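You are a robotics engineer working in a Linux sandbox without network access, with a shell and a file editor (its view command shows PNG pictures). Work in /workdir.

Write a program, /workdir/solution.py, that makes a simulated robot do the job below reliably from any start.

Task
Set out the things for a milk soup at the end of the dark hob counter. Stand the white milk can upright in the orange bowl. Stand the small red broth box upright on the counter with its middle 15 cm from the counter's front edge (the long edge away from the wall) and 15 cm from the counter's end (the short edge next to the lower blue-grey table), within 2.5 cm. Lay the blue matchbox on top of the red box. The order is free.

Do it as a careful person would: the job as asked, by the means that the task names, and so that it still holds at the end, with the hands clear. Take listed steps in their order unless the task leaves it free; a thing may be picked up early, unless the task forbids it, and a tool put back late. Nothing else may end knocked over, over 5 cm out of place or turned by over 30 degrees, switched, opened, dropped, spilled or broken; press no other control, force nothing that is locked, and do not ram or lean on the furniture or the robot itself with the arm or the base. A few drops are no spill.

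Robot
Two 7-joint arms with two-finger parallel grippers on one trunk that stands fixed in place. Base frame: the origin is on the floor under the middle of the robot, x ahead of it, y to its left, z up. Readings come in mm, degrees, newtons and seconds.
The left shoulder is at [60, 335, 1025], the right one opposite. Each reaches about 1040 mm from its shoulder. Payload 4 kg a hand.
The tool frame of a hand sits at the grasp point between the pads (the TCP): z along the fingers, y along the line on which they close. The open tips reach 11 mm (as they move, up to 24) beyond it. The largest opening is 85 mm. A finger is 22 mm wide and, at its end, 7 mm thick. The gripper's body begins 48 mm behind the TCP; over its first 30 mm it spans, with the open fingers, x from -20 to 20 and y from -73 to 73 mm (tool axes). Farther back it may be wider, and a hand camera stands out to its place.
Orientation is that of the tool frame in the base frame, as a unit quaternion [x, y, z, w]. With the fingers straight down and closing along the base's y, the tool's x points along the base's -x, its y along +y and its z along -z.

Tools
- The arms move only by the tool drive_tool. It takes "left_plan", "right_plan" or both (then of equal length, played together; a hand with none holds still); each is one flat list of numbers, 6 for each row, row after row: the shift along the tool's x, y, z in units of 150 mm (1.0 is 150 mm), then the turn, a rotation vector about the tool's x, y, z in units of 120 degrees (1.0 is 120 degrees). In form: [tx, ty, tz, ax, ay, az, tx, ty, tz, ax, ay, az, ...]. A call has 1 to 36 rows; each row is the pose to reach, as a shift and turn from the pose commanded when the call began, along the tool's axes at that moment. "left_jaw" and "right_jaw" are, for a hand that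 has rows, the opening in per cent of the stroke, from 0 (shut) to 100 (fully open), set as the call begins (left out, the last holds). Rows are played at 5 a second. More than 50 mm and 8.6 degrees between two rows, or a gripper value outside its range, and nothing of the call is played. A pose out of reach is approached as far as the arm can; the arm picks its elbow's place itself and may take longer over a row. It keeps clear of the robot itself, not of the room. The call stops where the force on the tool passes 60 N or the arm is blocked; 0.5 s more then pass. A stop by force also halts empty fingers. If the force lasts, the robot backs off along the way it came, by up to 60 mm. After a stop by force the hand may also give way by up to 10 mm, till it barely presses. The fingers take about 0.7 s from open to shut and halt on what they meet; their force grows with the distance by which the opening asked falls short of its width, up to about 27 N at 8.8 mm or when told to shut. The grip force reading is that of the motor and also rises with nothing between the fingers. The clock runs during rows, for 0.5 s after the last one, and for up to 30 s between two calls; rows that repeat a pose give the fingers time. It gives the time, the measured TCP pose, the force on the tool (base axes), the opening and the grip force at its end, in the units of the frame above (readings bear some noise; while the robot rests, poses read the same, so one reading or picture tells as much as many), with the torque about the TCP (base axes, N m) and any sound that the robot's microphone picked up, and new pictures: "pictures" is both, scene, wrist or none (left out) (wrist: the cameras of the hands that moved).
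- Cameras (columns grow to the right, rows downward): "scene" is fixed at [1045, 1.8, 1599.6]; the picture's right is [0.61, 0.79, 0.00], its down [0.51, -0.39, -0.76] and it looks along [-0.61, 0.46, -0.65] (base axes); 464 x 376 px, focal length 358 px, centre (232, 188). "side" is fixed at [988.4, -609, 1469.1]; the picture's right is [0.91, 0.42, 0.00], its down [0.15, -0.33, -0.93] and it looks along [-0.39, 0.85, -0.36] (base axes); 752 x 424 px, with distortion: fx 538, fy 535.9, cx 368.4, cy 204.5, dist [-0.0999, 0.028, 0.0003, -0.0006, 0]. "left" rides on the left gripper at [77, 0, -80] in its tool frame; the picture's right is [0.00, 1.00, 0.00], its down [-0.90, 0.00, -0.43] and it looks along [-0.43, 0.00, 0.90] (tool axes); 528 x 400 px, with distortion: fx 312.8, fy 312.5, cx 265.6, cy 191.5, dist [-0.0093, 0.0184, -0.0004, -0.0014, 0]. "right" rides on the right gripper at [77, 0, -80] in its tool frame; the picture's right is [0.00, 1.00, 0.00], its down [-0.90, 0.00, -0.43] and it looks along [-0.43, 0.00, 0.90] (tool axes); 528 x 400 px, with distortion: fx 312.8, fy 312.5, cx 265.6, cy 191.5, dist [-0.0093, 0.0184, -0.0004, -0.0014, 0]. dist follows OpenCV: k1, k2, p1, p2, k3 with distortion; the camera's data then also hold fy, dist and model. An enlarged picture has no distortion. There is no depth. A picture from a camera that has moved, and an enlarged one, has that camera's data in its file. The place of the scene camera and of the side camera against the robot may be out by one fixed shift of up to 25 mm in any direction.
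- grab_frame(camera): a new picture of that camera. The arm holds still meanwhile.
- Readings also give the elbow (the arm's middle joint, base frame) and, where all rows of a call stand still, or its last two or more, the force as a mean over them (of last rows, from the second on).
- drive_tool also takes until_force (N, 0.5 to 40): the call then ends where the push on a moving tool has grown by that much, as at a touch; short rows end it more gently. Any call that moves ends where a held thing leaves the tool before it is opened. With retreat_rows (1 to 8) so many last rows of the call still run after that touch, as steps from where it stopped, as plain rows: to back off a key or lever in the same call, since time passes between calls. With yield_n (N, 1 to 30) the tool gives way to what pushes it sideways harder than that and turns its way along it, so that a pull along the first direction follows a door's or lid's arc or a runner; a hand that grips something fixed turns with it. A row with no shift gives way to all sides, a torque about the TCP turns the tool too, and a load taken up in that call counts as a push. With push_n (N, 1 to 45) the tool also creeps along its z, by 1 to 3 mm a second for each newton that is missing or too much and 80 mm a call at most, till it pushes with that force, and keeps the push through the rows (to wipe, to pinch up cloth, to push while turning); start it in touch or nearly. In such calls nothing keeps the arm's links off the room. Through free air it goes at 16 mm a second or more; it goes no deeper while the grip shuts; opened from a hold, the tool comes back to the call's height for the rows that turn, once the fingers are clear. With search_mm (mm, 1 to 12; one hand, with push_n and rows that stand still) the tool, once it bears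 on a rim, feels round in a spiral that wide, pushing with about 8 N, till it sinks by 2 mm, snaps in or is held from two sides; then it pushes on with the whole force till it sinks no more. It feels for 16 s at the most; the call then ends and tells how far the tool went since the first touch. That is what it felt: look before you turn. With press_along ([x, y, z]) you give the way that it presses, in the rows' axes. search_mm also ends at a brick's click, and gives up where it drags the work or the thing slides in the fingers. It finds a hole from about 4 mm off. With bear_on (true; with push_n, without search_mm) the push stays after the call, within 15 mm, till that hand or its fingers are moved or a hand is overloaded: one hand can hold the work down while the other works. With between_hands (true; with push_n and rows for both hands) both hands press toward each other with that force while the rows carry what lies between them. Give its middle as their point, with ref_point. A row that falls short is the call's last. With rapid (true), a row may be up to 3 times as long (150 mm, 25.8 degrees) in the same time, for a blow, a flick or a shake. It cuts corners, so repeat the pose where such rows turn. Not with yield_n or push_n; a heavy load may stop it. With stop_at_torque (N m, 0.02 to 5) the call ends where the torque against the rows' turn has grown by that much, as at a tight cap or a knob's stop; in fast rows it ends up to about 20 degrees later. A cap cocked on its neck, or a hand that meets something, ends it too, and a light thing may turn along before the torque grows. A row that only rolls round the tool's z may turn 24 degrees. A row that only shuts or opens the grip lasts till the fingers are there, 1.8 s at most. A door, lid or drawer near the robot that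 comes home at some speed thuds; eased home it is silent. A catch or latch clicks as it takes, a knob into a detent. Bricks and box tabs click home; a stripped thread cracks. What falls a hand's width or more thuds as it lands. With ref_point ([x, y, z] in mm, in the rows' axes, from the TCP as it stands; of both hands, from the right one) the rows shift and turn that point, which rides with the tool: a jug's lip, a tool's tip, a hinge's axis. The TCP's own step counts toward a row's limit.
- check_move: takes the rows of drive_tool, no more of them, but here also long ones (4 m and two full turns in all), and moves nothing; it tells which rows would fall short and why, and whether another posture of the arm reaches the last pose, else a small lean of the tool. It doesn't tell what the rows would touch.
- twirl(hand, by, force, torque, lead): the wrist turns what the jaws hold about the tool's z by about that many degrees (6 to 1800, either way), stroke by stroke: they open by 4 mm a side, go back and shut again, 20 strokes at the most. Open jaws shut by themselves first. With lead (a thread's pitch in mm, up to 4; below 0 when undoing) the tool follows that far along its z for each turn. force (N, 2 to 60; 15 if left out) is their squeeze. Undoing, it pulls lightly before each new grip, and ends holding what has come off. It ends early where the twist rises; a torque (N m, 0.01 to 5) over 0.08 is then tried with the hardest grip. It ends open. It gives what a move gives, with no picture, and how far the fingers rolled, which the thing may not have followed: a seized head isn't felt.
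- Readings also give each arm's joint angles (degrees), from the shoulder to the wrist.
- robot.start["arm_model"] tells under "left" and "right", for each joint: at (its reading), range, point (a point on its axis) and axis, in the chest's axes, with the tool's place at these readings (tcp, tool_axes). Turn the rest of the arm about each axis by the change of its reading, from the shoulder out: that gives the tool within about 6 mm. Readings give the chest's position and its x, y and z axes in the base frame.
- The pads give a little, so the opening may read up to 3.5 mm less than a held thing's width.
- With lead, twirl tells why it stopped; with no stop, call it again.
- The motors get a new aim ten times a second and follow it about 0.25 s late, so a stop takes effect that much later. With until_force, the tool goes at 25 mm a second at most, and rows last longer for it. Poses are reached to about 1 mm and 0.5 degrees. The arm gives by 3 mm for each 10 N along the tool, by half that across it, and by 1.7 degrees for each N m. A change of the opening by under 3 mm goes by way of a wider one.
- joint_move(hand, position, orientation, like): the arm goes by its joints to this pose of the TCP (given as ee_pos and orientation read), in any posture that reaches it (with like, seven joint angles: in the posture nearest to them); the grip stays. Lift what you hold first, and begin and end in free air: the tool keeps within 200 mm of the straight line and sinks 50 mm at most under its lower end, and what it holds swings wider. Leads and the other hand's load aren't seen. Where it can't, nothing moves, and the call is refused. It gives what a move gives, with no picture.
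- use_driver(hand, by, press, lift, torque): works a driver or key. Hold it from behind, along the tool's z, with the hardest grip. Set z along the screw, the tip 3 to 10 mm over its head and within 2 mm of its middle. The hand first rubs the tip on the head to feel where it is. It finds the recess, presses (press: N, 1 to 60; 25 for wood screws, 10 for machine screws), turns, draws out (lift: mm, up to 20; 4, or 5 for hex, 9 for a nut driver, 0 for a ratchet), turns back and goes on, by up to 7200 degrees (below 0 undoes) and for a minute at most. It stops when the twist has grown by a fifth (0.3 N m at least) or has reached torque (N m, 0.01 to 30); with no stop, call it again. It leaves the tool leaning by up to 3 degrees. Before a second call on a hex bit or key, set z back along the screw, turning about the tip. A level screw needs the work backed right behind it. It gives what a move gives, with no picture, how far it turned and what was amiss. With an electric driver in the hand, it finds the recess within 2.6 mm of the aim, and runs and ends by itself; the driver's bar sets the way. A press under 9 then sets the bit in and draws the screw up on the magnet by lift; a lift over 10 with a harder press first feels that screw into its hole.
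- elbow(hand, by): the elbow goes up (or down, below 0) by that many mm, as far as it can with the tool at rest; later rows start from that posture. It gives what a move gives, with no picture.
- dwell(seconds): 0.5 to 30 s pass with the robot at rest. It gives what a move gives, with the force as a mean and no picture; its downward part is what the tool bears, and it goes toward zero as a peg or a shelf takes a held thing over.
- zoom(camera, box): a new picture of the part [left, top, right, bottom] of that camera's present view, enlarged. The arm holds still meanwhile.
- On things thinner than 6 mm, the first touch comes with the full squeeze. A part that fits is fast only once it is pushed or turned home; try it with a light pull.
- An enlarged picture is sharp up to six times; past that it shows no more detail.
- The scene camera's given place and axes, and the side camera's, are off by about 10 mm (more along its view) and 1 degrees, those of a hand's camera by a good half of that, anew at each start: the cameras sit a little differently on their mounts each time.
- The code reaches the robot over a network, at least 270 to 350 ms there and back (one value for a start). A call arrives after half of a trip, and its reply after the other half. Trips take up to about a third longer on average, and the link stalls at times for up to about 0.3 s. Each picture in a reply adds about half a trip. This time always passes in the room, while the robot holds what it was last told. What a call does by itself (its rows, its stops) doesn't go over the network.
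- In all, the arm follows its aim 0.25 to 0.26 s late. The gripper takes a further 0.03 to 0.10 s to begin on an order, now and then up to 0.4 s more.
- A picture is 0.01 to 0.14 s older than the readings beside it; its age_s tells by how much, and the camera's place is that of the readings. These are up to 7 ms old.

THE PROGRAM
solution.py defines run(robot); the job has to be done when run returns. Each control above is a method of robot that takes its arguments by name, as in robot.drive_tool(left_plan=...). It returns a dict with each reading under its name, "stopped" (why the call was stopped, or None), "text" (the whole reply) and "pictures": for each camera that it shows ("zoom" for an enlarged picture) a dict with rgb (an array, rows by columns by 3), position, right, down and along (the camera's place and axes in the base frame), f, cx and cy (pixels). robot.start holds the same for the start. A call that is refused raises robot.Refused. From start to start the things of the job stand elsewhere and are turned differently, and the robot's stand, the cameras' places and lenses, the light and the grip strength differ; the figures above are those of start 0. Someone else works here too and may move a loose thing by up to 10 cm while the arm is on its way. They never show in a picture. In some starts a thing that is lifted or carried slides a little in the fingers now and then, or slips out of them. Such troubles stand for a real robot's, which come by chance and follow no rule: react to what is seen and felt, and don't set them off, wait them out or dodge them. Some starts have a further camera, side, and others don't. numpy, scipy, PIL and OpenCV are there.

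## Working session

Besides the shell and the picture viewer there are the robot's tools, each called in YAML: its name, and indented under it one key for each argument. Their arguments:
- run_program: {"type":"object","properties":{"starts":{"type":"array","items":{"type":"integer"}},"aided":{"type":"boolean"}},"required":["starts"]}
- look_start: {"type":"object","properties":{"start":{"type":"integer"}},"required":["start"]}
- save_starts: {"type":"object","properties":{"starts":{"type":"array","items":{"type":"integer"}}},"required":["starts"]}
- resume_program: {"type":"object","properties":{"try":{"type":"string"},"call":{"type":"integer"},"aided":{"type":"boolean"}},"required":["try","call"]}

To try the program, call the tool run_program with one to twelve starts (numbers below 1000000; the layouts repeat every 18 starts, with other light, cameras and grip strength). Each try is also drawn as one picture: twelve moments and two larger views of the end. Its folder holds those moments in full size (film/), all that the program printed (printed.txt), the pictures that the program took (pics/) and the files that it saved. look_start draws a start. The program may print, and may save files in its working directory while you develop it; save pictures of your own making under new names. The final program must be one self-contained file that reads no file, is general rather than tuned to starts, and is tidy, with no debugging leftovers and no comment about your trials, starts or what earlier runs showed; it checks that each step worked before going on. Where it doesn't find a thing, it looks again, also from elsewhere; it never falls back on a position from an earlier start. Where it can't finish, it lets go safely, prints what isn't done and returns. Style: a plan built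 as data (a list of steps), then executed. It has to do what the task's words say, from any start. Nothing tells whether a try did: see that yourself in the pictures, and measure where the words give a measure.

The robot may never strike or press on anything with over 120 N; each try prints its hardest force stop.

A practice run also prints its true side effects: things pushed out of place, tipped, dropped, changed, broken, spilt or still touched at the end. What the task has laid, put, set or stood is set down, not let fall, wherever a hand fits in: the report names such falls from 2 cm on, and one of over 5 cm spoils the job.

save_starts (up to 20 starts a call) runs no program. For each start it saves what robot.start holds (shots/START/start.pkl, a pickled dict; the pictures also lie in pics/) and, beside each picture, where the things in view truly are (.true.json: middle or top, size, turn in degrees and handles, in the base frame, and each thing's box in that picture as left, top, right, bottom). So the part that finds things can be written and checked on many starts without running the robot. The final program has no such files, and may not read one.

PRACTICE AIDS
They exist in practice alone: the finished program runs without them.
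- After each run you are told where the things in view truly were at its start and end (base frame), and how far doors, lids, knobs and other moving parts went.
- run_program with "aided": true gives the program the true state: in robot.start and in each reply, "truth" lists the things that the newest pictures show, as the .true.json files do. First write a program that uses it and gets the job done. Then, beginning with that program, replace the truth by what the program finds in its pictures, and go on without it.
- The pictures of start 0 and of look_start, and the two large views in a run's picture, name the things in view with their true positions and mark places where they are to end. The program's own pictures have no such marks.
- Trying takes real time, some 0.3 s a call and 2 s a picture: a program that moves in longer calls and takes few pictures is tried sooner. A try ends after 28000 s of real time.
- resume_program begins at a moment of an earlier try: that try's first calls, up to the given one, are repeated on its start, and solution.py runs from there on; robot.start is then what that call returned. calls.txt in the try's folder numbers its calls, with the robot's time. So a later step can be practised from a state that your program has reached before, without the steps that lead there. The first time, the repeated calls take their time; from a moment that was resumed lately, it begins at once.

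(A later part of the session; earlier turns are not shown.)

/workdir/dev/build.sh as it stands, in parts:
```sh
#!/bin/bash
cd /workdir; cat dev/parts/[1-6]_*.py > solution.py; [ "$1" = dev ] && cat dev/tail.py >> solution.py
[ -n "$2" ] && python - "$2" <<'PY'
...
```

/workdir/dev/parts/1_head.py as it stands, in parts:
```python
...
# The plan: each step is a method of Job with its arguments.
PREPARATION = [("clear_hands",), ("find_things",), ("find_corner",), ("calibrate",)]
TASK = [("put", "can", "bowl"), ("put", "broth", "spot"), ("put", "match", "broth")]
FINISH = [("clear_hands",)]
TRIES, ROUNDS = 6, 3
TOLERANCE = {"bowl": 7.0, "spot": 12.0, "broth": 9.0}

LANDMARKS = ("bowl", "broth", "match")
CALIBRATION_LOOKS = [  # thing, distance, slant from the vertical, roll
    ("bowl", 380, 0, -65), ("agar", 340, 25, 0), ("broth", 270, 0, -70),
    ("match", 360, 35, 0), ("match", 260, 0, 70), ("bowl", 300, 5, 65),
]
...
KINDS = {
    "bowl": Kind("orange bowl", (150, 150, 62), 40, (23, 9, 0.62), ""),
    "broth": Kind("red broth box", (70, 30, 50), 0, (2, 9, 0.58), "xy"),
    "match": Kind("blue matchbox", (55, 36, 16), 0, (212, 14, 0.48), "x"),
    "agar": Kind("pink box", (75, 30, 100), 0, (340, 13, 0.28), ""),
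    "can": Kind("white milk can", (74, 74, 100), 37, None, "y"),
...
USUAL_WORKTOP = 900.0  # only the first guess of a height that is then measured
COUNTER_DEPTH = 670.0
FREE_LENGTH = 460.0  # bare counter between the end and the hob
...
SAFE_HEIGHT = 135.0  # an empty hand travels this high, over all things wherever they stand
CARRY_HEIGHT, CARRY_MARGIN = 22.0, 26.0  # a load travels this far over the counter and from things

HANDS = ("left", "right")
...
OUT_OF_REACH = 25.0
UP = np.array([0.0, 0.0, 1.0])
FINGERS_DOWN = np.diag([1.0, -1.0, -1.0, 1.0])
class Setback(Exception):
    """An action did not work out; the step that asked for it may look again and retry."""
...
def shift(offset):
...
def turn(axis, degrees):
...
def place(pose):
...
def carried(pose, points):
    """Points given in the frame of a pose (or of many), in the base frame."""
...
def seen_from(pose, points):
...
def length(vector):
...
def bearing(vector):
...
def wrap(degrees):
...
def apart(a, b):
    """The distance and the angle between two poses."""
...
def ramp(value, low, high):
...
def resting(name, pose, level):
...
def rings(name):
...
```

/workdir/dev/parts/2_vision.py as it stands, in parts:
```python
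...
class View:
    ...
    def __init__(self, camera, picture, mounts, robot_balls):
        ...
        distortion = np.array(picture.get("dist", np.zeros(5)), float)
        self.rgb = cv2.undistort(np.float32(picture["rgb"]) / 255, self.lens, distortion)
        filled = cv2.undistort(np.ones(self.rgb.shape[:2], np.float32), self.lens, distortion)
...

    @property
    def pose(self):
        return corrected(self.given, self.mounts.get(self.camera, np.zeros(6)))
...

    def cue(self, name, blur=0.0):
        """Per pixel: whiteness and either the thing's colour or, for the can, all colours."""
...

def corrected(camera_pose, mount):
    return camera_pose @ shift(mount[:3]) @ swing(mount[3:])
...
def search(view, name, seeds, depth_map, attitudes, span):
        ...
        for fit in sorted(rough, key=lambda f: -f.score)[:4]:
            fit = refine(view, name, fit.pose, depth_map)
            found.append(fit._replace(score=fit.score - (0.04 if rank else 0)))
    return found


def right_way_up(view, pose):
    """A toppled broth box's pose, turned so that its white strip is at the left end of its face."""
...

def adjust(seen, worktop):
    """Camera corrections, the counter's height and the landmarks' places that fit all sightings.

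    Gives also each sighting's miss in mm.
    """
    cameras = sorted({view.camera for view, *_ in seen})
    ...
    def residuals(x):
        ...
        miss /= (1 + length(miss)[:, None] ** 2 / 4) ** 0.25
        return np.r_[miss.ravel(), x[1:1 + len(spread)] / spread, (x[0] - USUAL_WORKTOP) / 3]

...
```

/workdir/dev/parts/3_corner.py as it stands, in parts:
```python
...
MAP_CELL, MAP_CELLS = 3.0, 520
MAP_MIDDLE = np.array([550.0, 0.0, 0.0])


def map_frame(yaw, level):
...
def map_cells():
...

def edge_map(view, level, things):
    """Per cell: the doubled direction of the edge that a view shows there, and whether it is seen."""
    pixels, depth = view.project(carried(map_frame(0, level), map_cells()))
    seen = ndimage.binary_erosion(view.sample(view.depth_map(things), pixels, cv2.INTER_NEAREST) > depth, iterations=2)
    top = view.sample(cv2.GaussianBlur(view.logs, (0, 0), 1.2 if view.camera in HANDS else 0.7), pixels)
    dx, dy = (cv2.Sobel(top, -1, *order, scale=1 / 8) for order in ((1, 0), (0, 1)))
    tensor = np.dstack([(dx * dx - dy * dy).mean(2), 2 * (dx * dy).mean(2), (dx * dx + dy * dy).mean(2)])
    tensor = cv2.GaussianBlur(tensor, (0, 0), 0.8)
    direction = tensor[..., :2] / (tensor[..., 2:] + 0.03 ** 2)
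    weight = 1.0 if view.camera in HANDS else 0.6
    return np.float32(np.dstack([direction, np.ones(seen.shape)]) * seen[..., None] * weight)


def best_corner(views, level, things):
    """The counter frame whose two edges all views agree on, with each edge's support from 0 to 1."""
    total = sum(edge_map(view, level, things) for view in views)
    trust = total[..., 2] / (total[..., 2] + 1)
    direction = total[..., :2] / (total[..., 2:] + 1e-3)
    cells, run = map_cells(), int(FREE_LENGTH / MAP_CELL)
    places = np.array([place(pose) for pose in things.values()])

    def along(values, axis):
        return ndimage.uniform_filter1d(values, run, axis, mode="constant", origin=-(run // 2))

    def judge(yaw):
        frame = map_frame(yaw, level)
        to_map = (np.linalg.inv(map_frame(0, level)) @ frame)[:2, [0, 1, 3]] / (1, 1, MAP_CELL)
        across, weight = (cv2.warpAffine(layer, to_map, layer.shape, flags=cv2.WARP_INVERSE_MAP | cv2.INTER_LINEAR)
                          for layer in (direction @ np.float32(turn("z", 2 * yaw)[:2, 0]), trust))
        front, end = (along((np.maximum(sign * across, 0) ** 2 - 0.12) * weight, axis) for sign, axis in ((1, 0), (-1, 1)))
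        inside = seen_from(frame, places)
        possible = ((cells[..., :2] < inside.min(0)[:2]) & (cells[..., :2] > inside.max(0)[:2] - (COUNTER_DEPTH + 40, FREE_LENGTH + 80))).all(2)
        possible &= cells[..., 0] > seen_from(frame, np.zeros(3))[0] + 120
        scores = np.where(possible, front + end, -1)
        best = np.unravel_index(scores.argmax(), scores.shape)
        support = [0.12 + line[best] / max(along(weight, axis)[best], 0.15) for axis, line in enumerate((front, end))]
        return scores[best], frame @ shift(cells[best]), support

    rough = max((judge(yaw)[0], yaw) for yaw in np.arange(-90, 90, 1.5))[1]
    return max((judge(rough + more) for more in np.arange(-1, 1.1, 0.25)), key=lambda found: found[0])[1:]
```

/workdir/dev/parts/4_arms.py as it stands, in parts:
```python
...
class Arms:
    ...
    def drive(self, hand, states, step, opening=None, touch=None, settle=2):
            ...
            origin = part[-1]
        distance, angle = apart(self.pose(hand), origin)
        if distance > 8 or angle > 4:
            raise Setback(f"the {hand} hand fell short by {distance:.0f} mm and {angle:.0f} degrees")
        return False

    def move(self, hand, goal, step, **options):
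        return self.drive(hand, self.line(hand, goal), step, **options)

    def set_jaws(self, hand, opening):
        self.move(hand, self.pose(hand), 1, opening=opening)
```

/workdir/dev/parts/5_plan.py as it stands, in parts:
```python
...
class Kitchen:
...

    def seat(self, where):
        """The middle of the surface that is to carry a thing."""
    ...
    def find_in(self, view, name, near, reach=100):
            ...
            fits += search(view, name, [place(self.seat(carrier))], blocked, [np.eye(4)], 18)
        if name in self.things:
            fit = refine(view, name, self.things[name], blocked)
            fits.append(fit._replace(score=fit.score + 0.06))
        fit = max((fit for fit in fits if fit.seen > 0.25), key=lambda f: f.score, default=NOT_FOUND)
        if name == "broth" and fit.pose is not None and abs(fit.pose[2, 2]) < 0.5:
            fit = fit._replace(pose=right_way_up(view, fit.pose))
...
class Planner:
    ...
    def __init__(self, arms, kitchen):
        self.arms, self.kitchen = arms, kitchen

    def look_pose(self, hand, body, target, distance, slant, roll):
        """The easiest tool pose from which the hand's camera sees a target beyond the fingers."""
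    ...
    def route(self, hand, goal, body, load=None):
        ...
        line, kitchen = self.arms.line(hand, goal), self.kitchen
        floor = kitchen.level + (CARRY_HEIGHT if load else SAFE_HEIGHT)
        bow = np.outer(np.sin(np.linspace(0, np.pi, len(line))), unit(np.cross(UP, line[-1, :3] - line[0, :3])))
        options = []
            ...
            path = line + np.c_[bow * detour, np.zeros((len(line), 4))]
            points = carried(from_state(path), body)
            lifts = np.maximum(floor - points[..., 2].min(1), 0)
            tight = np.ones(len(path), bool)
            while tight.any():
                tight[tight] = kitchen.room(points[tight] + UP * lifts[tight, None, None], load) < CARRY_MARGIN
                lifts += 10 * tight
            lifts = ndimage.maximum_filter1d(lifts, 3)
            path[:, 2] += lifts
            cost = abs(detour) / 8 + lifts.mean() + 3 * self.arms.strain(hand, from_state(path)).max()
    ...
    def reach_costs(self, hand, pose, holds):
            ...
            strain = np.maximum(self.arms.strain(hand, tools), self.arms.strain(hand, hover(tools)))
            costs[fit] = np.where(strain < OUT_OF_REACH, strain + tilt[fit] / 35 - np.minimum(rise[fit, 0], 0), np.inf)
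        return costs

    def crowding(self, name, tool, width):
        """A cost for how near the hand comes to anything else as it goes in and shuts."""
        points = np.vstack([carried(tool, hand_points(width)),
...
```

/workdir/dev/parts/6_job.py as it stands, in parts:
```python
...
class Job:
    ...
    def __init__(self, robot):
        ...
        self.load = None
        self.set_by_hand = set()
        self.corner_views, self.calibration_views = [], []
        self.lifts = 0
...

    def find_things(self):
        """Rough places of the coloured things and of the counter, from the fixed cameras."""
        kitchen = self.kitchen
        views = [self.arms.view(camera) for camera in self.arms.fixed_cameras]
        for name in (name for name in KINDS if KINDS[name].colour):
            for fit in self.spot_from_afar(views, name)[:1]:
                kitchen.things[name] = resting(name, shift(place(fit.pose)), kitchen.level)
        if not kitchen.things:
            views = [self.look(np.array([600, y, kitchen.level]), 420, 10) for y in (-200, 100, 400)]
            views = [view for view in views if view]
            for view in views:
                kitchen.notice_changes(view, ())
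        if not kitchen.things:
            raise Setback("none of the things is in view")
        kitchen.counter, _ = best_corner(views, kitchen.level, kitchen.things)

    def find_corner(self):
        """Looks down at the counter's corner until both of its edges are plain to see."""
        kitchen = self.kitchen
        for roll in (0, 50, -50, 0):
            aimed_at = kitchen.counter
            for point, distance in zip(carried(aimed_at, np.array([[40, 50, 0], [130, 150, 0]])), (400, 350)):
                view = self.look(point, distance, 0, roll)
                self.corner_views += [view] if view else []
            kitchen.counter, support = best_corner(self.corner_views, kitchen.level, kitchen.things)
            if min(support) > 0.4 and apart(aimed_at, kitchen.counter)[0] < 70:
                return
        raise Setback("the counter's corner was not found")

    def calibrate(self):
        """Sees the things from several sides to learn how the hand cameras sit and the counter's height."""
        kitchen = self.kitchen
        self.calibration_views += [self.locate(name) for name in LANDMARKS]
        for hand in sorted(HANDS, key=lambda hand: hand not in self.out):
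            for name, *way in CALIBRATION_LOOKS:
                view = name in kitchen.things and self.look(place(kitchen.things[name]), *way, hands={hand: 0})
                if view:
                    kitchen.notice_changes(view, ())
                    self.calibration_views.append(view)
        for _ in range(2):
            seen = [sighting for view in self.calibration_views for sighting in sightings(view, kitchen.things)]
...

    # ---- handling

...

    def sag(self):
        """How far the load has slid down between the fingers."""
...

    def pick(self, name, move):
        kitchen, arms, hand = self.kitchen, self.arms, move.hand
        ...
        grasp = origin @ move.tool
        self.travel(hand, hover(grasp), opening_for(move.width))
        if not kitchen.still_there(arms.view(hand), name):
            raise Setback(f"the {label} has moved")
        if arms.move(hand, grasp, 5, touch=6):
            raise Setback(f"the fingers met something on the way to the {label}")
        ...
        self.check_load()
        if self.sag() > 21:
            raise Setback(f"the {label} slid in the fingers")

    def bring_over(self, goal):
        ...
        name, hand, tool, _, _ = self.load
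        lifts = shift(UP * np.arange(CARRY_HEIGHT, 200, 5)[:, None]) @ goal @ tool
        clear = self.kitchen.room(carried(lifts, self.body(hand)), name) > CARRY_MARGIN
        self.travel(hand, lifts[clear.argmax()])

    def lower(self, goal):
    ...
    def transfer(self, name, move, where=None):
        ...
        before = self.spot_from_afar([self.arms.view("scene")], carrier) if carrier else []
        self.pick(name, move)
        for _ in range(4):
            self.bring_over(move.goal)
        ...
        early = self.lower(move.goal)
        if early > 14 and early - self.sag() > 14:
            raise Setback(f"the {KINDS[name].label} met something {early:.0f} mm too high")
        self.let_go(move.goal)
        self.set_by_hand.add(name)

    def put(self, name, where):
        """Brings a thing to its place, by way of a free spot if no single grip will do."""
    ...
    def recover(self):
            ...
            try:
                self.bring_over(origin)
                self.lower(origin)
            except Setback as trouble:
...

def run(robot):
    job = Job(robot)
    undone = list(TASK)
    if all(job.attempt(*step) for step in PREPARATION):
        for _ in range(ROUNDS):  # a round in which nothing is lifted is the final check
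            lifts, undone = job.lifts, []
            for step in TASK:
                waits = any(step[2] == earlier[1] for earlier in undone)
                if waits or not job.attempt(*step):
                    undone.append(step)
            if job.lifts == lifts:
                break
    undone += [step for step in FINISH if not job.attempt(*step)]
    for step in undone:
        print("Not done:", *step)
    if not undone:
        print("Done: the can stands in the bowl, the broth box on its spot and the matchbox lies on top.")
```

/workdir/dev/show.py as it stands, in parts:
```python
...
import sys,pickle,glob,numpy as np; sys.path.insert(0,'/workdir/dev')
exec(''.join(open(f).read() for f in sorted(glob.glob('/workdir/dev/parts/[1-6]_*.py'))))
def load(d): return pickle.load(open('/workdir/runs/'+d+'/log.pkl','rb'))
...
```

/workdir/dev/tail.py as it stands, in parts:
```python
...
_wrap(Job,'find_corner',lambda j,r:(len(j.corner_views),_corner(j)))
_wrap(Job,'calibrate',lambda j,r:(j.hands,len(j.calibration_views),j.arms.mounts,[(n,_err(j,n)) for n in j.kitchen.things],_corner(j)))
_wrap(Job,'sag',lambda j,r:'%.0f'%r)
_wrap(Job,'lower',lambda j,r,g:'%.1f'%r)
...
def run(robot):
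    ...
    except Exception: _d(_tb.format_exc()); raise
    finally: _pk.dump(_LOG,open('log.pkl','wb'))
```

View /workdir/pics/t1.png

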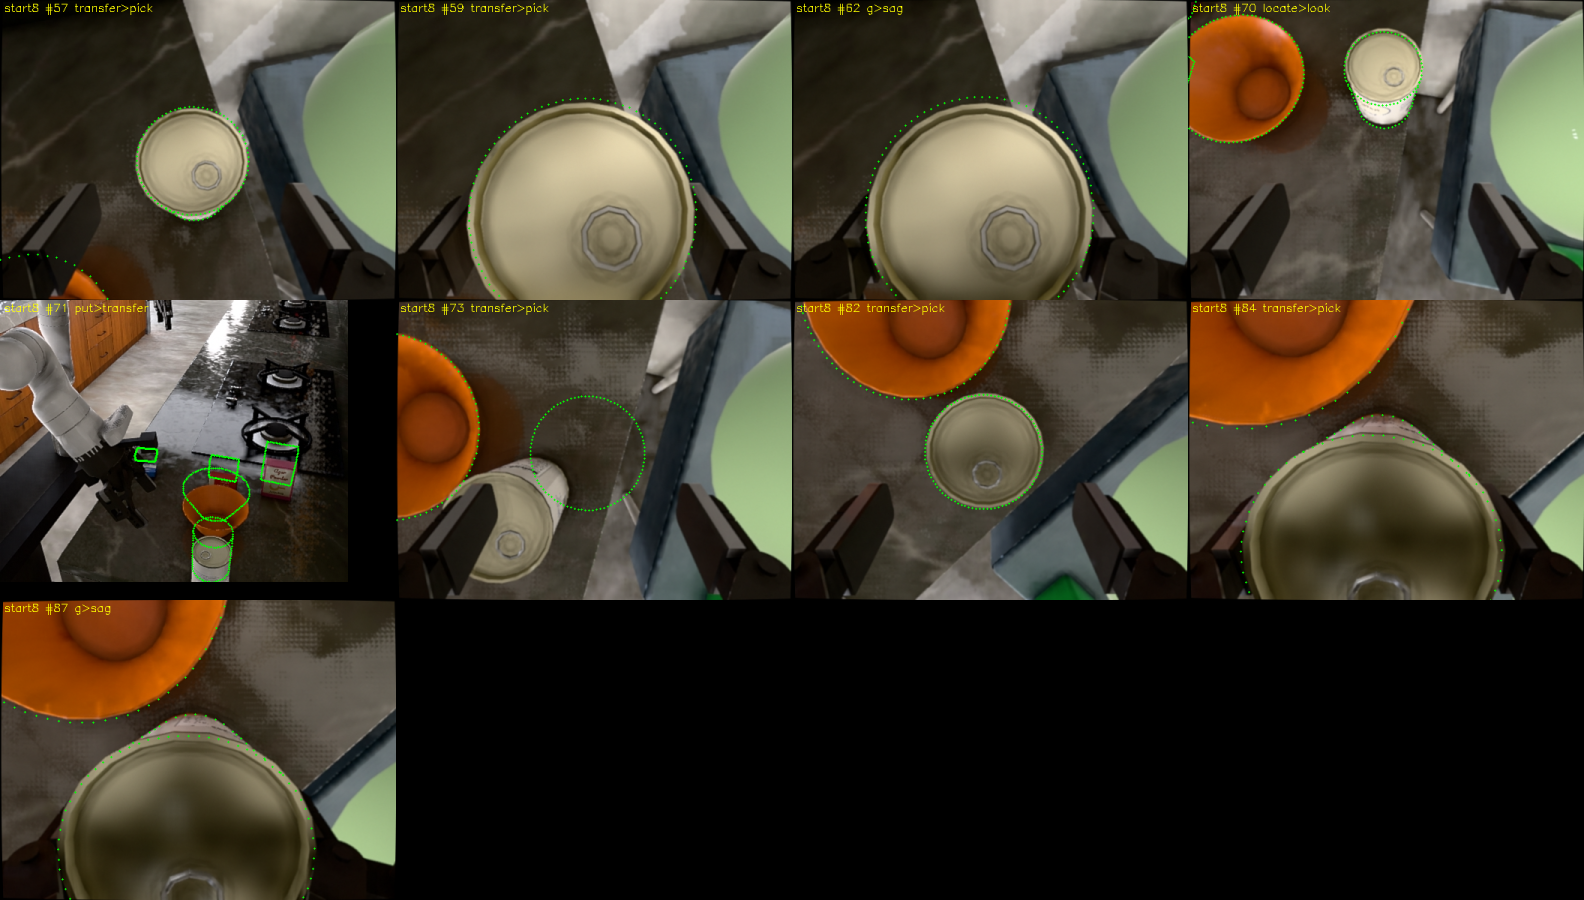

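```bash
cd /workdir; python - <<'EOF'
import re
def edit(p,*pairs):
    s=open(p).read()
    for a,b in pairs:
        assert s.count(a)==1,(p,a,s.count(a)); s=s.replace(a,b)
    open(p,'w').write(s)
def between(p,a,b,new):
    s=open(p).read(); i=s.index(a); j=s.index(b,i) if b else len(s); open(p,'w').write(s[:i]+new+s[j:])
H,V,C,A,P,J=['dev/parts/'+n for n in ('1_head.py','2_vision.py','3_corner.py','4_arms.py','5_plan.py','6_job.py')]
edit(H,('[("clear_hands",), ("find_things",), ("find_corner",), ("calibrate",)]','[("clear_hands",), ("find_things",), ("calibrate",), ("find_corner",), ("feel_counter",)]'),
 ('TRIES, ROUNDS = 6, 3','TRIES, ROUNDS = 8, 3'),
 ('CARRY_HEIGHT, CARRY_MARGIN = 22.0, 26.0  # a load travels this far over the counter and from things\n',
  'CARRY_HEIGHT, CARRY_MARGIN = 22.0, 12.0  # a load travels this far over the counter and from things\nSAG_ALLOWANCE = 15.0  # and higher by this over things, in case it slides down in the fingers\n'))
between(V,'        self.rgb = cv2.undistort','    @property\n    def pose','''        self.rgb = cv2.undistort(np.ascontiguousarray(picture["rgb"], np.uint8), self.lens, distortion)
        filled = cv2.undistort(np.ones(self.rgb.shape[:2], np.float32), self.lens, distortion)
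        self.inside = ndimage.binary_erosion(filled > 0.99, iterations=3)

    @property
    def logs(self):
        return np.log(np.float32(self.rgb) / 255 + 0.04)

''')
between(V,'    def cue(self','def corrected(','''    @lru_cache(maxsize=12)
    def cue(self, name, blur=0.0):
        """Per pixel: whiteness and either the thing's colour or, for the can, all colours."""
        if blur:
            return cv2.GaussianBlur(self.cue(name), (0, 0), blur)
        logs = self.logs
        if KINDS[name].colour is None:
            return np.dstack([logs.min(2), logs])
        hue, saturation, value = cv2.split(cv2.cvtColor(np.float32(self.rgb) / 255, cv2.COLOR_RGB2HSV))
        own, spread, least = KINDS[name].colour
        colour = (ramp(np.abs(wrap(hue - own)), spread + 3, spread - 3)
                  * ramp(saturation, least - 0.14, least + 0.14) * ramp(value, 0.12, 0.4))
        return np.dstack([logs.min(2), np.float32(colour)])


''')
edit(V,('def right_way_up(','''def stray_colour(view, name, pose):
    """How much of a thing's colour lies just outside its outline, as a share of the area inside."""
    if KINDS[name].colour is None:
        return 0.0
    pixels, depth = view.project(carried(pose, np.vstack(rings(name))))
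    outside = np.ones(view.inside.shape, np.uint8)
    cv2.fillConvexPoly(outside, cv2.convexHull(np.int32(np.clip(pixels, -3000, 3000))), 0)
    away = (cv2.distanceTransform(outside, cv2.DIST_L2, 3) - 1.5) * depth.mean() / view.focal
    stray = (away > 2) & (away < 22) & (view.cue(name)[..., 1] > 0.55)
    return min(stray.sum() / max((outside == 0).sum(), 1), 0.3)


def right_way_up('''),
 ('''            fit = refine(view, name, fit.pose, depth_map)
            found.append(fit._replace(score=fit.score - (0.04 if rank else 0)))
''','''            found.append(refine(view, name, fit.pose, depth_map))
'''),
 ('def adjust(seen, worktop):','def adjust(seen, worktop, doubt):'),
 ('(x[0] - USUAL_WORKTOP) / 3]','(x[0] - worktop) / doubt]'),
 ("    Gives also each sighting's miss in mm.\n","    `doubt` is how far off the given height may be. Gives also each sighting's miss in mm.\n"))
between(C,'def edge_map(',None,'''def edge_map(view, level, things):
    """Per cell: the doubled direction of the edge that a view shows there, and whether it is seen."""
    pixels, depth = view.project(carried(map_frame(0, level), map_cells()))
    nearest = view.sample(view.depth_map(things), pixels, cv2.INTER_NEAREST)
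    seen = np.float32(ndimage.binary_erosion(nearest > depth, iterations=2))
    top = view.sample(cv2.GaussianBlur(view.logs, (0, 0), 1.2 if view.camera in HANDS else 0.7), pixels)
    dx, dy = (cv2.Sobel(top, -1, *order, scale=1 / 8) for order in ((1, 0), (0, 1)))
    products = np.dstack([(dx * dx - dy * dy).mean(2), 2 * (dx * dy).mean(2), (dx * dx + dy * dy).mean(2)])
    cosine, sine, strength = cv2.split(cv2.GaussianBlur(products, (0, 0), 0.8))
    return np.array([cosine, sine]) / (strength + 0.03 ** 2) * seen, seen


def best_corner(views, level, things):
    """The counter frame whose two edges the views agree on best, and each edge's support from 0 to 1.

    Edges of the floor, the table or the robot lie lower, so different views put them in different cells.
    """
    sums = squares = count = 0
    for view in views:
        direction, seen = edge_map(view, level, things)
        sums, squares, count = sums + direction, squares + direction[:, None] * direction, count + seen
    pairs = count * (count - 0.9)  # a view paired with itself counts a tenth
    agreement = (sums[:, None] * sums - 0.9 * squares) / np.maximum(pairs, 0.1)
    trust = pairs / (pairs + 1)
    cells, run = map_cells(), int(FREE_LENGTH / MAP_CELL)
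    places = np.array([place(pose) for pose in things.values()])

    def along(values, axis):
        return ndimage.uniform_filter1d(values, run, axis, mode="constant", origin=-(run // 2))

    def judge(yaw):
        frame, doubled = map_frame(yaw, level), np.float32(turn("z", 2 * yaw)[:2, 0])
        to_map = (np.linalg.inv(map_frame(0, level)) @ frame)[:2, [0, 1, 3]] / (1, 1, MAP_CELL)
        agreed = np.einsum("i,j,ij...", doubled, doubled, agreement).clip(0)
        layers = np.dstack([agreed * np.sign(np.einsum("i,i...", doubled, sums)), trust])
        edges, weight = cv2.split(cv2.warpAffine(layers, to_map, trust.shape, flags=cv2.WARP_INVERSE_MAP | 1))
        front, end = (along(((sign * edges).clip(0) - 0.1) * weight, axis) for axis, sign in enumerate((1, -1)))
        inside = seen_from(frame, places)[:, :2]
        lowest = np.maximum(inside.max(0) - (COUNTER_DEPTH + 40, FREE_LENGTH + 120),
                            (seen_from(frame, np.zeros(3))[0] + ROBOT_FRONT, -np.inf))
        possible = ((cells[..., :2] > lowest) & (cells[..., :2] < inside.min(0))).all(2)
        scores = np.where(possible, front + end, -1)
        best = np.unravel_index(scores.argmax(), scores.shape)
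        support = [0.1 + line[best] / max(along(weight, axis)[best], 0.25) for axis, line in enumerate((front, end))]
        return scores[best], frame @ shift(cells[best]), support

    rough = max((judge(yaw)[0], yaw) for yaw in np.arange(-90, 90, 1.5))[1]
    return max((judge(rough + more) for more in np.arange(-1, 1.1, 0.25)), key=lambda found: found[0])[1:]
''')
edit(C,('MAP_MIDDLE = np.array([550.0, 0.0, 0.0])\n','MAP_MIDDLE = np.array([550.0, 0.0, 0.0])\nROBOT_FRONT = 240.0  # no counter can begin nearer to the robot\'s middle than this\n'))
edit(A,('''        distance, angle = apart(self.pose(hand), origin)
        if distance > 8 or angle > 4:
            raise Setback(f"the {hand} hand fell short by {distance:.0f} mm and {angle:.0f} degrees")
        return False

    def move(self, hand, goal, step, **options):
        return self.drive(hand, self.line(hand, goal), step, **options)
''','''        return False

    def check_arrival(self, hand, goal):
        distance, angle = apart(self.pose(hand), goal)
        if distance > 8 or angle > 4:
            raise Setback(f"the {hand} hand fell short by {distance:.0f} mm and {angle:.0f} degrees")

    def move(self, hand, goal, step, **options):
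        touched = self.drive(hand, self.line(hand, goal), step, **options)
        if not touched:
            self.check_arrival(hand, goal)
        return touched
'''))
between(P,'        if name in self.things:\n            fit = refine','        if name == "broth" and fit.pose','''        fits = [fit._replace(score=fit.score - 0.1 * (abs(fit.pose[2, 2]) < 0.98)) for fit in fits]
        if name in self.things:
            fit = refine(view, name, self.things[name], blocked)
            fits.append(fit._replace(score=fit.score + 0.03))
        fits = [fit._replace(score=fit.score - stray_colour(view, name, fit.pose)) for fit in fits if fit.seen > 0.25]
        fit = max(fits, key=lambda f: f.score, default=NOT_FOUND)
''')
edit(P,('''            points = carried(from_state(path), body)
            lifts = np.maximum(floor - points[..., 2].min(1), 0)
            tight = np.ones(len(path), bool)
            while tight.any():
                tight[tight] = kitchen.room(points[tight] + UP * lifts[tight, None, None], load) < CARRY_MARGIN
                lifts += 10 * tight
            lifts = ndimage.maximum_filter1d(lifts, 3)
''','''            points = carried(from_state(path), body)
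            lifts = ndimage.maximum_filter1d(kitchen.lifts_to_clear(points, load), 3)
'''),
 ('''        floor = kitchen.level + (CARRY_HEIGHT if load else SAFE_HEIGHT)
''',''),
 ('''    def seat(self, where):''','''    def lifts_to_clear(self, points, load):
        """How far each set of points on a hand, with its load if any, must rise to pass safely."""
        lifts = np.maximum(self.level + (CARRY_HEIGHT if load else SAFE_HEIGHT) - points[..., 2].min(1), 0)
        tight = np.ones(len(points), bool)
        while tight.any():
            sagged = points[tight] + UP * (lifts[tight, None, None] - SAG_ALLOWANCE)
            tight[tight] = self.room(sagged, load) < CARRY_MARGIN
            lifts += 6 * tight
        return lifts

    def seat(self, where):'''),
 ('''        self.arms, self.kitchen = arms, kitchen
''','''        self.arms, self.kitchen = arms, kitchen
        self.failed = []  # tool poses of moves that went wrong; others are tried first
'''),
 ('''            costs[fit] = np.where(strain < OUT_OF_REACH, strain + tilt[fit] / 35 - np.minimum(rise[fit, 0], 0), np.inf)
''','''            costs[fit] = np.where(strain < OUT_OF_REACH, strain + tilt[fit] / 35 - np.minimum(rise[fit, 0], 0), np.inf)
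            for tool in self.failed:
                distance, angle = apart(tools, tool)
                costs[fit] += 1.5 * (distance < 25) * (angle < 20)
'''))
between(J,'    def find_things(self):','    # ---- handling','''    def find_things(self):
        """Rough places of the things and of the counter, from the fixed cameras if they show them."""
        kitchen = self.kitchen
        views = [self.arms.view(camera) for camera in self.arms.fixed_cameras]
        for name in (name for name in KINDS if KINDS[name].colour):
            self.guess(views, name)
        if not kitchen.things:
            views = [self.look(np.array([600, y, kitchen.level]), 420, 10) for y in (-200, 100, 400)]
            views = [view for view in views if view]
            for view in views:
                kitchen.notice_changes(view, ())
        if not kitchen.things:
            raise Setback("none of the things is in view")
        kitchen.counter, _ = best_corner(views, kitchen.level, kitchen.things)
        self.guess(views, "can")

    def guess(self, views, name):
        for fit in self.spot_from_afar(views, name)[:1]:
            self.kitchen.things[name] = resting(name, shift(place(fit.pose)), self.kitchen.level)

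    def calibrate(self):
        """Sees the things from several sides to learn how the hand cameras sit."""
        kitchen = self.kitchen
        self.calibration_views += [self.locate(name) for name in ("can", "bowl", "broth", "match")]
        for hand in sorted(HANDS, key=lambda hand: hand not in self.out):
            for name, *way in CALIBRATION_LOOKS:
                view = name in kitchen.things and self.look(place(kitchen.things[name]), *way, hands={hand: 0})
                if view:
                    kitchen.notice_changes(view, ())
                    self.calibration_views.append(view)
        for _ in range(2):
            self.fit_cameras(kitchen.level, doubt=3.0)

    def fit_cameras(self, level, doubt):
        kitchen = self.kitchen
        seen = [sighting for view in self.calibration_views for sighting in sightings(view, kitchen.things)]
        if len(seen) < 8:
            raise Setback("too few clear views to calibrate the cameras")
        mounts, level, places, misses = adjust(seen, level, doubt)
        agreeing = {sighting[0] for sighting, miss in zip(seen, misses) if miss < 2.5}
        hands = [hand for hand in HANDS if sum(view.camera == hand for view in agreeing) >= 4]
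        if not hands:
            raise Setback("the views from the hand cameras do not agree")
        self.hands, kitchen.level, kitchen.counter[2, 3] = hands, level, level
        self.arms.mounts.update(mounts)
        for name, pose in kitchen.things.items():
            offset = np.r_[places.get(name, pose[:2, 3]) - pose[:2, 3], 0]
            kitchen.things[name] = resting(name, shift(offset) @ pose, level)

    def find_corner(self):
        """Looks down at the counter's corner from three places until both its edges are plain to see."""
        kitchen = self.kitchen
        for roll in (0, 50, -50):
            aimed_at = best_corner(self.calibration_views + self.corner_views, kitchen.level, kitchen.things)[0]
            points = carried(aimed_at, np.array([[190, 110, 0], [50, 40, 0], [100, 190, 0]]))
            views = [view for view in (self.look(point, 380, 0, roll) for point in points) if view]
            self.corner_views += views
            if len(views) > 1:
                kitchen.counter, support = best_corner(views, kitchen.level, kitchen.things)
                if min(support) > 0.35 and apart(aimed_at, kitchen.counter)[0] < 45:
                    return
        raise Setback("the counter's corner was not found")

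    def feel_counter(self):
        """Touches a bare place lightly with the shut fingers, to know the counter's height exactly."""
        kitchen, tips = self.kitchen, 11 + finger_advance(0)
        options = []
        for point, (hand, extra) in itertools.product(kitchen.counter_places((100, 150, 220), (100, 150, 220)),
                                                      self.hand_costs().items()):
            tool = shift(point + UP * tips) @ turn("z", bearing(point - self.arms.shoulders[hand])) @ FINGERS_DOWN
            room = kitchen.room(carried(tool, hand_points(0)))
            options.append((extra + self.arms.strain(hand, tool) - min(room, 90) / 10, hand, tool))
        _, hand, tool = min(options, key=lambda option: option[0])
        self.travel(hand, shift(UP * 70) @ tool, 0)
        if not any(self.arms.move(hand, shift(UP * height) @ tool, step, touch=2.5, settle=0)
                   for height, step in ((12, 5), (-12, 1))):
            raise Setback("the fingers did not meet the counter")
        level = self.arms.pose(hand)[2, 3] - tips
        self.arms.move(hand, shift(UP * 40) @ tool, 12)
        if abs(level - kitchen.level) > 11:
            raise Setback("the fingers met something other than the counter")
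        self.fit_cameras(level, doubt=0.1)

''')
between(J,'    def sag(self):','    def pick(','''    def sag(self, view, name):
        """How far below its believed place a thing between the fingers seems to be."""
        pose, drops = self.kitchen.things[name], -UP * np.arange(-8.0, 45.0)[:, None]
        return pose[2, 3] - best_nearby(view, name, pose, view.depth_map({}), 2, drops, NO_TURN).pose[2, 3]

''')
edit(J,('''        self.travel(hand, hover(grasp), opening_for(move.width))
''','''        self.travel(hand, hover(grasp), opening_for(move.width))
        arms.check_arrival(hand, hover(grasp))
'''),
('''        if not kitchen.still_there(arms.view(hand), name):
            raise Setback(f"the {label} has moved")
        arms.set_jaws(hand, 0)''','''        view = arms.view(hand)
        if not kitchen.still_there(view, name):
            raise Setback(f"the {label} has moved")
        sag_at_rest = self.sag(view, name)
        arms.set_jaws(hand, 0)'''),
('''        if self.sag() > 21:
            raise''','''        if name not in self.regripped and self.sag(arms.view(hand), name) - max(sag_at_rest, 0) > 19:
            self.regripped.add(name)
            raise'''),
('''        self.set_by_hand = set()
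''','''        self.set_by_hand, self.regripped = set(), set()
'''),
('''        lifts = shift(UP * np.arange(CARRY_HEIGHT, 200, 5)[:, None]) @ goal @ tool
        clear = self.kitchen.room(carried(lifts, self.body(hand)), name) > CARRY_MARGIN
        self.travel(hand, lifts[clear.argmax()])
''','''        lift = self.kitchen.lifts_to_clear(carried(goal @ tool, self.body(hand))[None], name)[0]
        over = shift(UP * lift) @ goal @ tool
        self.travel(hand, over)
        self.arms.check_arrival(hand, over)
'''),
('early - self.sag() > 14','early - self.sag(self.arms.view(move.hand), name) > 14'),
('''        self.pick(name, move)
        for _ in range(4):''','''        self.planner.failed += [kitchen.things[name] @ move.tool, move.goal @ move.tool]
        self.pick(name, move)
        for _ in range(4):'''),
('''        self.set_by_hand.add(name)
''','''        self.set_by_hand.add(name)
        self.planner.failed.clear()
'''),
('''                self.bring_over(origin)
''','''                if length((place(self.kitchen.things[self.load.name]) - place(origin))[:2]) > 8:
                    self.bring_over(origin)
'''))
between(J,'def run(robot):',None,'''def run(robot):
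    job, undone = Job(robot), []
    if not all(job.attempt(*step) for step in PREPARATION):
        undone += TASK
    for _ in range(ROUNDS):  # the round in which nothing has to be lifted is the final check
        lifts = job.lifts
        for step in (step for step in TASK if step not in undone):
            lacks_carrier = any(step[2] == earlier[1] for earlier in undone)
            if lacks_carrier or not job.attempt(*step):
                undone.append(step)
        if job.lifts == lifts:
            break
    undone += [step for step in FINISH if not job.attempt(*step)]
    for step in undone:
        print("Not done:", *step)
    if not undone:
        print("Done: the can stands in the bowl, the broth box on its spot and the matchbox lies on top.")
''')
edit(H,('LANDMARKS = ("bowl", "broth", "match")\n',''))
edit('dev/tail.py',("_wrap(Job,'sag',lambda j,r:'%.0f'%r)","_wrap(Job,'sag',lambda j,r,*a:'%.0f'%r)\n_wrap(Job,'feel_counter',lambda j,r:('%.1f'%j.kitchen.level,j.arms.mounts,[(n,_err(j,n)) for n in j.kitchen.things]))\n_bc=best_corner\ndef best_corner(*a):\n    r=_bc(*a); _d('   corner',place(r[0]),'support %.2f %.2f'%tuple(r[1])); return r"),
 ("(j.hands,len(j.calibration_views),j.arms.mounts,[(n,_err(j,n)) for n in j.kitchen.things],_corner(j))","(j.hands,len(j.calibration_views),'%.1f'%j.kitchen.level)"),
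 ("    finally: _pk.dump(_LOG,open('log.pkl','wb'))","    finally: _pk.dump(_LOG,open('log.pkl','wb')); import resource; _d('peak MB',resource.getrusage(0).ru_maxrss//1024,'cpu %.0f'%_tm.process_time())"))
EOF
dev/build.sh dev
cat > dev/test_corner.py <<'EOF'
import sys; sys.path.insert(0,'dev')
from show import *
# prototype logs: two corner views, rough calibration from the true places
N={'evaporated milk can':'can','melamine bowl':'bowl','broth cube box':'broth','safety match box':'match','agar powder box':'agar'}
import resource,time
for d in sorted(glob.glob('runs/00[45]_start*'))[::2]:
    L=pickle.load(open(d+'/log.pkl','rb')); top=[t for t in L[0]['truth'] if 'end top' in t['name']][0]
    Cn=shift(top['top'])@turn('z',top['yaw']+180)@shift((-290,-230,0)); a=Arms(Fake(L)); V={}
    T={N[t['name']]:shift(t['centre'])@turn('z',t['yaw']) for t in L[0]['truth'] if t['name'] in N}
    for i,s in enumerate(L):
        if 'left_ee_pos' in s: a.readings=s
        for c,p in s['pictures'].items():
            tag=s.get('tag','') or ('parked' if i and c=='side' else '')
            if tag in('parked','cal','corner'): V.setdefault(tag,[]).append(View(c,p,a.mounts,a.balls(c)))
    m,lv,_,_=adjust([x for v in V['cal'] for x in sightings(v,T)],900.,3); a.mounts.update(m); out=[]; t=time.time()
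    for use in (V['parked'][:2],V['cal'][:4],V['corner']):
        F,sup=best_corner(use,lv,T); E=np.linalg.inv(Cn)@F
        out.append('%s %.1f sup %.2f %.2f |'%(place(E)[:2].round(),bearing(E[:,0]),*sup))
    print(d[-7:],*out,'%.1fs'%(time.time()-t),resource.getrusage(0).ru_maxrss//1024,flush=True)
EOF
python dev/test_corner.py
```

```text
1354 solution.py
_start0 [-14.  -1.] 0.2 sup 0.70 0.12 | [-3.  3.] -0.8 sup 0.12 0.82 | [-0. -0.] -0.8 sup 0.78 0.59 | 6.1s 205
_start5 [ -8. -22.] 0.0 sup 0.35 0.17 | [  0. 194.] 0.0 sup 0.89 0.01 | [ 0. -0.] 0.0 sup 0.88 0.63 | 6.1s 215
start11 [-39. -33.] -1.0 sup 0.83 0.22 | [ 3. -2.] 0.0 sup 0.88 0.82 | [3. 1.] 0.0 sup 0.85 0.58 | 6.1s 215
start13 [ -0. -31.] 0.0 sup 0.34 0.54 | [3. 2.] 0.0 sup 0.88 0.84 | [3. 2.] 0.0 sup 0.87 0.64 | 6.0s 215
_start2 [-12. -32.] 0.0 sup 0.81 0.11 | [6. 4.] 0.0 sup 0.87 0.79 | [4. 0.] 0.0 sup 0.91 0.61 | 6.1s 219
_start4 [-15. -36.] 0.0 sup 0.57 0.16 | [-0.  3.] 0.0 sup 0.90 0.37 | [-0. -3.] 0.0 sup 0.89 0.52 | 5.9s 219
_start7 [  4. -10.] 0.0 sup 0.46 0.37 | [3. 8.] -0.7 sup 0.88 0.87 | [1. 3.] -1.2 sup 0.88 0.57 | 5.7s 219
_start9 [-41.  18.] -2.7 sup 0.83 0.16 | [1. 2.] 0.0 sup 0.90 0.63 | [ 1. -4.] 0.0 sup 0.87 0.37 | 5.8s 219
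```

```bash
cd /workdir && ls && ls dev dev/parts runs | head -100 && wc -l dev/parts/* && cat dev/build.sh && cat dev/tail.py
```

```text
dev
pics
runs
shots
solution.py
start0
dev:
brief.py
build.sh
lib0.py
overlay.py
parts
proto.py
show.py
sol.py
tags.py
tail.py
test_close.py
test_corner.py
test_fixed.py
test_hand.py
test_mem.py
test_size.py
test_vision.py
tile.py
util.py

dev/parts:
1_head.py
2_vision.py
3_corner.py
4_arms.py
5_plan.py
6_job.py

runs:
002_start5
003_start5
004_start0
004_start10
004_start5
005_start1
005_start11
005_start12
005_start13
005_start14
005_start2
005_start3
005_start4
005_start6
005_start7
005_start8
005_start9
006_start1
007_start0
007_start12
007_start13
007_start2
007_start3
007_start4
007_start7
007_start8
  232 dev/parts/1_head.py
  242 dev/parts/2_vision.py
   68 dev/parts/3_corner.py
  120 dev/parts/4_arms.py
  269 dev/parts/5_plan.py
  358 dev/parts/6_job.py
 1289 total
#!/bin/bash
cd /workdir; cat dev/parts/[1-6]_*.py > solution.py; [ "$1" = dev ] && cat dev/tail.py >> solution.py
[ -n "$2" ] && python - "$2" <<'PY'
import sys; s=open('solution.py').read(); open('solution.py','w').write(s.replace('#HOOK',open(sys.argv[1]).read()))
PY
python -c "import ast;ast.parse(open('/workdir/solution.py').read())"; wc -l solution.py


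# ---- dev tail
import pickle as _pk, sys as _sys, time as _tm, traceback as _tb
_run=run; _LOG=[]; _T={}; _J=[]
_N={'evaporated milk can':'can','melamine bowl':'bowl','broth cube box':'broth','safety match box':'match','agar powder box':'agar'}
np.set_printoptions(precision=1,suppress=True,linewidth=200)
def _d(*a): print(*a,file=_out,flush=True)
class _R:
    def __init__(s,r): s.r=r; s.start=r.start; s.Refused=r.Refused; s.note(r.start,'start',{})
    def note(s,r,n,k):
        for t in r.get('truth') or []:
            if t['name'] in _N: _T[_N[t['name']]]=t
        r['call']=(n,{a:b for a,b in k.items() if 'plan' not in a}); r['stack']=[f.name for f in _tb.extract_stack()][-9:-2]
        if _J: j=_J[0]; r['belief']=dict(things=dict(j.kitchen.things),level=j.kitchen.level,counter=j.kitchen.counter,mounts=dict(j.arms.mounts))
        _LOG.append(r)
    def __getattr__(s,n):
        def f(**k):
            r=getattr(s.r,n)(**k); s.note(r,n,k); return r
        return f
def _err(j,n):
    if n not in j.kitchen.things: return 'none'
    p=j.kitchen.things[n]
    if n not in _T: return '%s up%.1f'%(place(p),p[2,2])
    return 'err %s up%.1f/%d'%(place(p)-_T[n]['centre'],p[2,2],_T[n]['tilt'])
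def _wrap(cls,name,show):
    f=getattr(cls,name)
    def g(self,*a,**k):
        t=_tm.process_time(); r=f(self,*a,**k); j=_J[0]
        _d('#%d t%.0f'%(len(_LOG)-1,j.arms.readings['t']),name,show(j,r,*a,**k),'cpu%.1f'%(_tm.process_time()-t)); return r
    setattr(cls,name,g)
def _corner(j):
    top=[t for t in _LOG[0].get('truth') or [] if 'end top' in t['name']]
    if not top: return place(j.kitchen.counter)
    E=np.linalg.inv(shift(top[0]['top'])@turn('z',top[0]['yaw']+180)@shift((-290,-230,0)))@j.kitchen.counter
    return 'corner err %s %.1f'%(place(E),bearing(E[:,0]))
def _mv(j,r,name,*a,**k):
    if not r: return name+' None'
    P=j.kitchen.things[name]@r.tool; Q=r.goal@r.tool; ti=lambda T:np.degrees(np.arctan2(T[2,0],-T[2,2]))
    return '%s %s w%d tilt %.0f>%.0f off %s strain %.1f %.1f crowd %.1f %.1f'%(name,r.hand,r.width,ti(P),ti(Q),place(r.tool),j.arms.strain(r.hand,P),j.arms.strain(r.hand,Q),j.planner.crowding(name,P,r.width),j.planner.crowding(name,Q,r.width))
_wrap(Job,'locate',lambda j,r,n:(n,r.camera,_err(j,n)))
_wrap(Job,'find_things',lambda j,r:([(n,_err(j,n)) for n in j.kitchen.things],_corner(j)))
_wrap(Job,'find_corner',lambda j,r:(len(j.corner_views),_corner(j)))
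_wrap(Job,'calibrate',lambda j,r:(j.hands,len(j.calibration_views),'%.1f'%j.kitchen.level))
_wrap(Job,'sag',lambda j,r,*a:'%.0f'%r)
_wrap(Job,'feel_counter',lambda j,r:('%.1f'%j.kitchen.level,j.arms.mounts,[(n,_err(j,n)) for n in j.kitchen.things]))
_bc=best_corner
def best_corner(*a):
    r=_bc(*a); _d('   corner',place(r[0]),'support %.2f %.2f'%tuple(r[1])); return r
_wrap(Job,'lower',lambda j,r,g:'%.1f'%r)
_wrap(Job,'recover',lambda j,r:'')
_wrap(Planner,'best_move',_mv)
_init=Job.__init__
def _i(self,r): _init(self,r); _J.append(self)
Job.__init__=_i
_p=print
def print(*a,**k):
    if 'file' not in k: _p('!!#%d'%(len(_LOG)-1),*a,file=_out,flush=True); a=[str(x)[:150] for x in a]
    _p(*a,**k)
#HOOK
def run(robot):
    global _out; _out=open('out.txt','w')
    try: _run(_R(robot))
    except Exception: _d(_tb.format_exc()); raise
    finally: _pk.dump(_LOG,open('log.pkl','wb')); import resource; _d('peak MB',resource.getrusage(0).ru_maxrss//1024,'cpu %.0f'%_tm.process_time())
```

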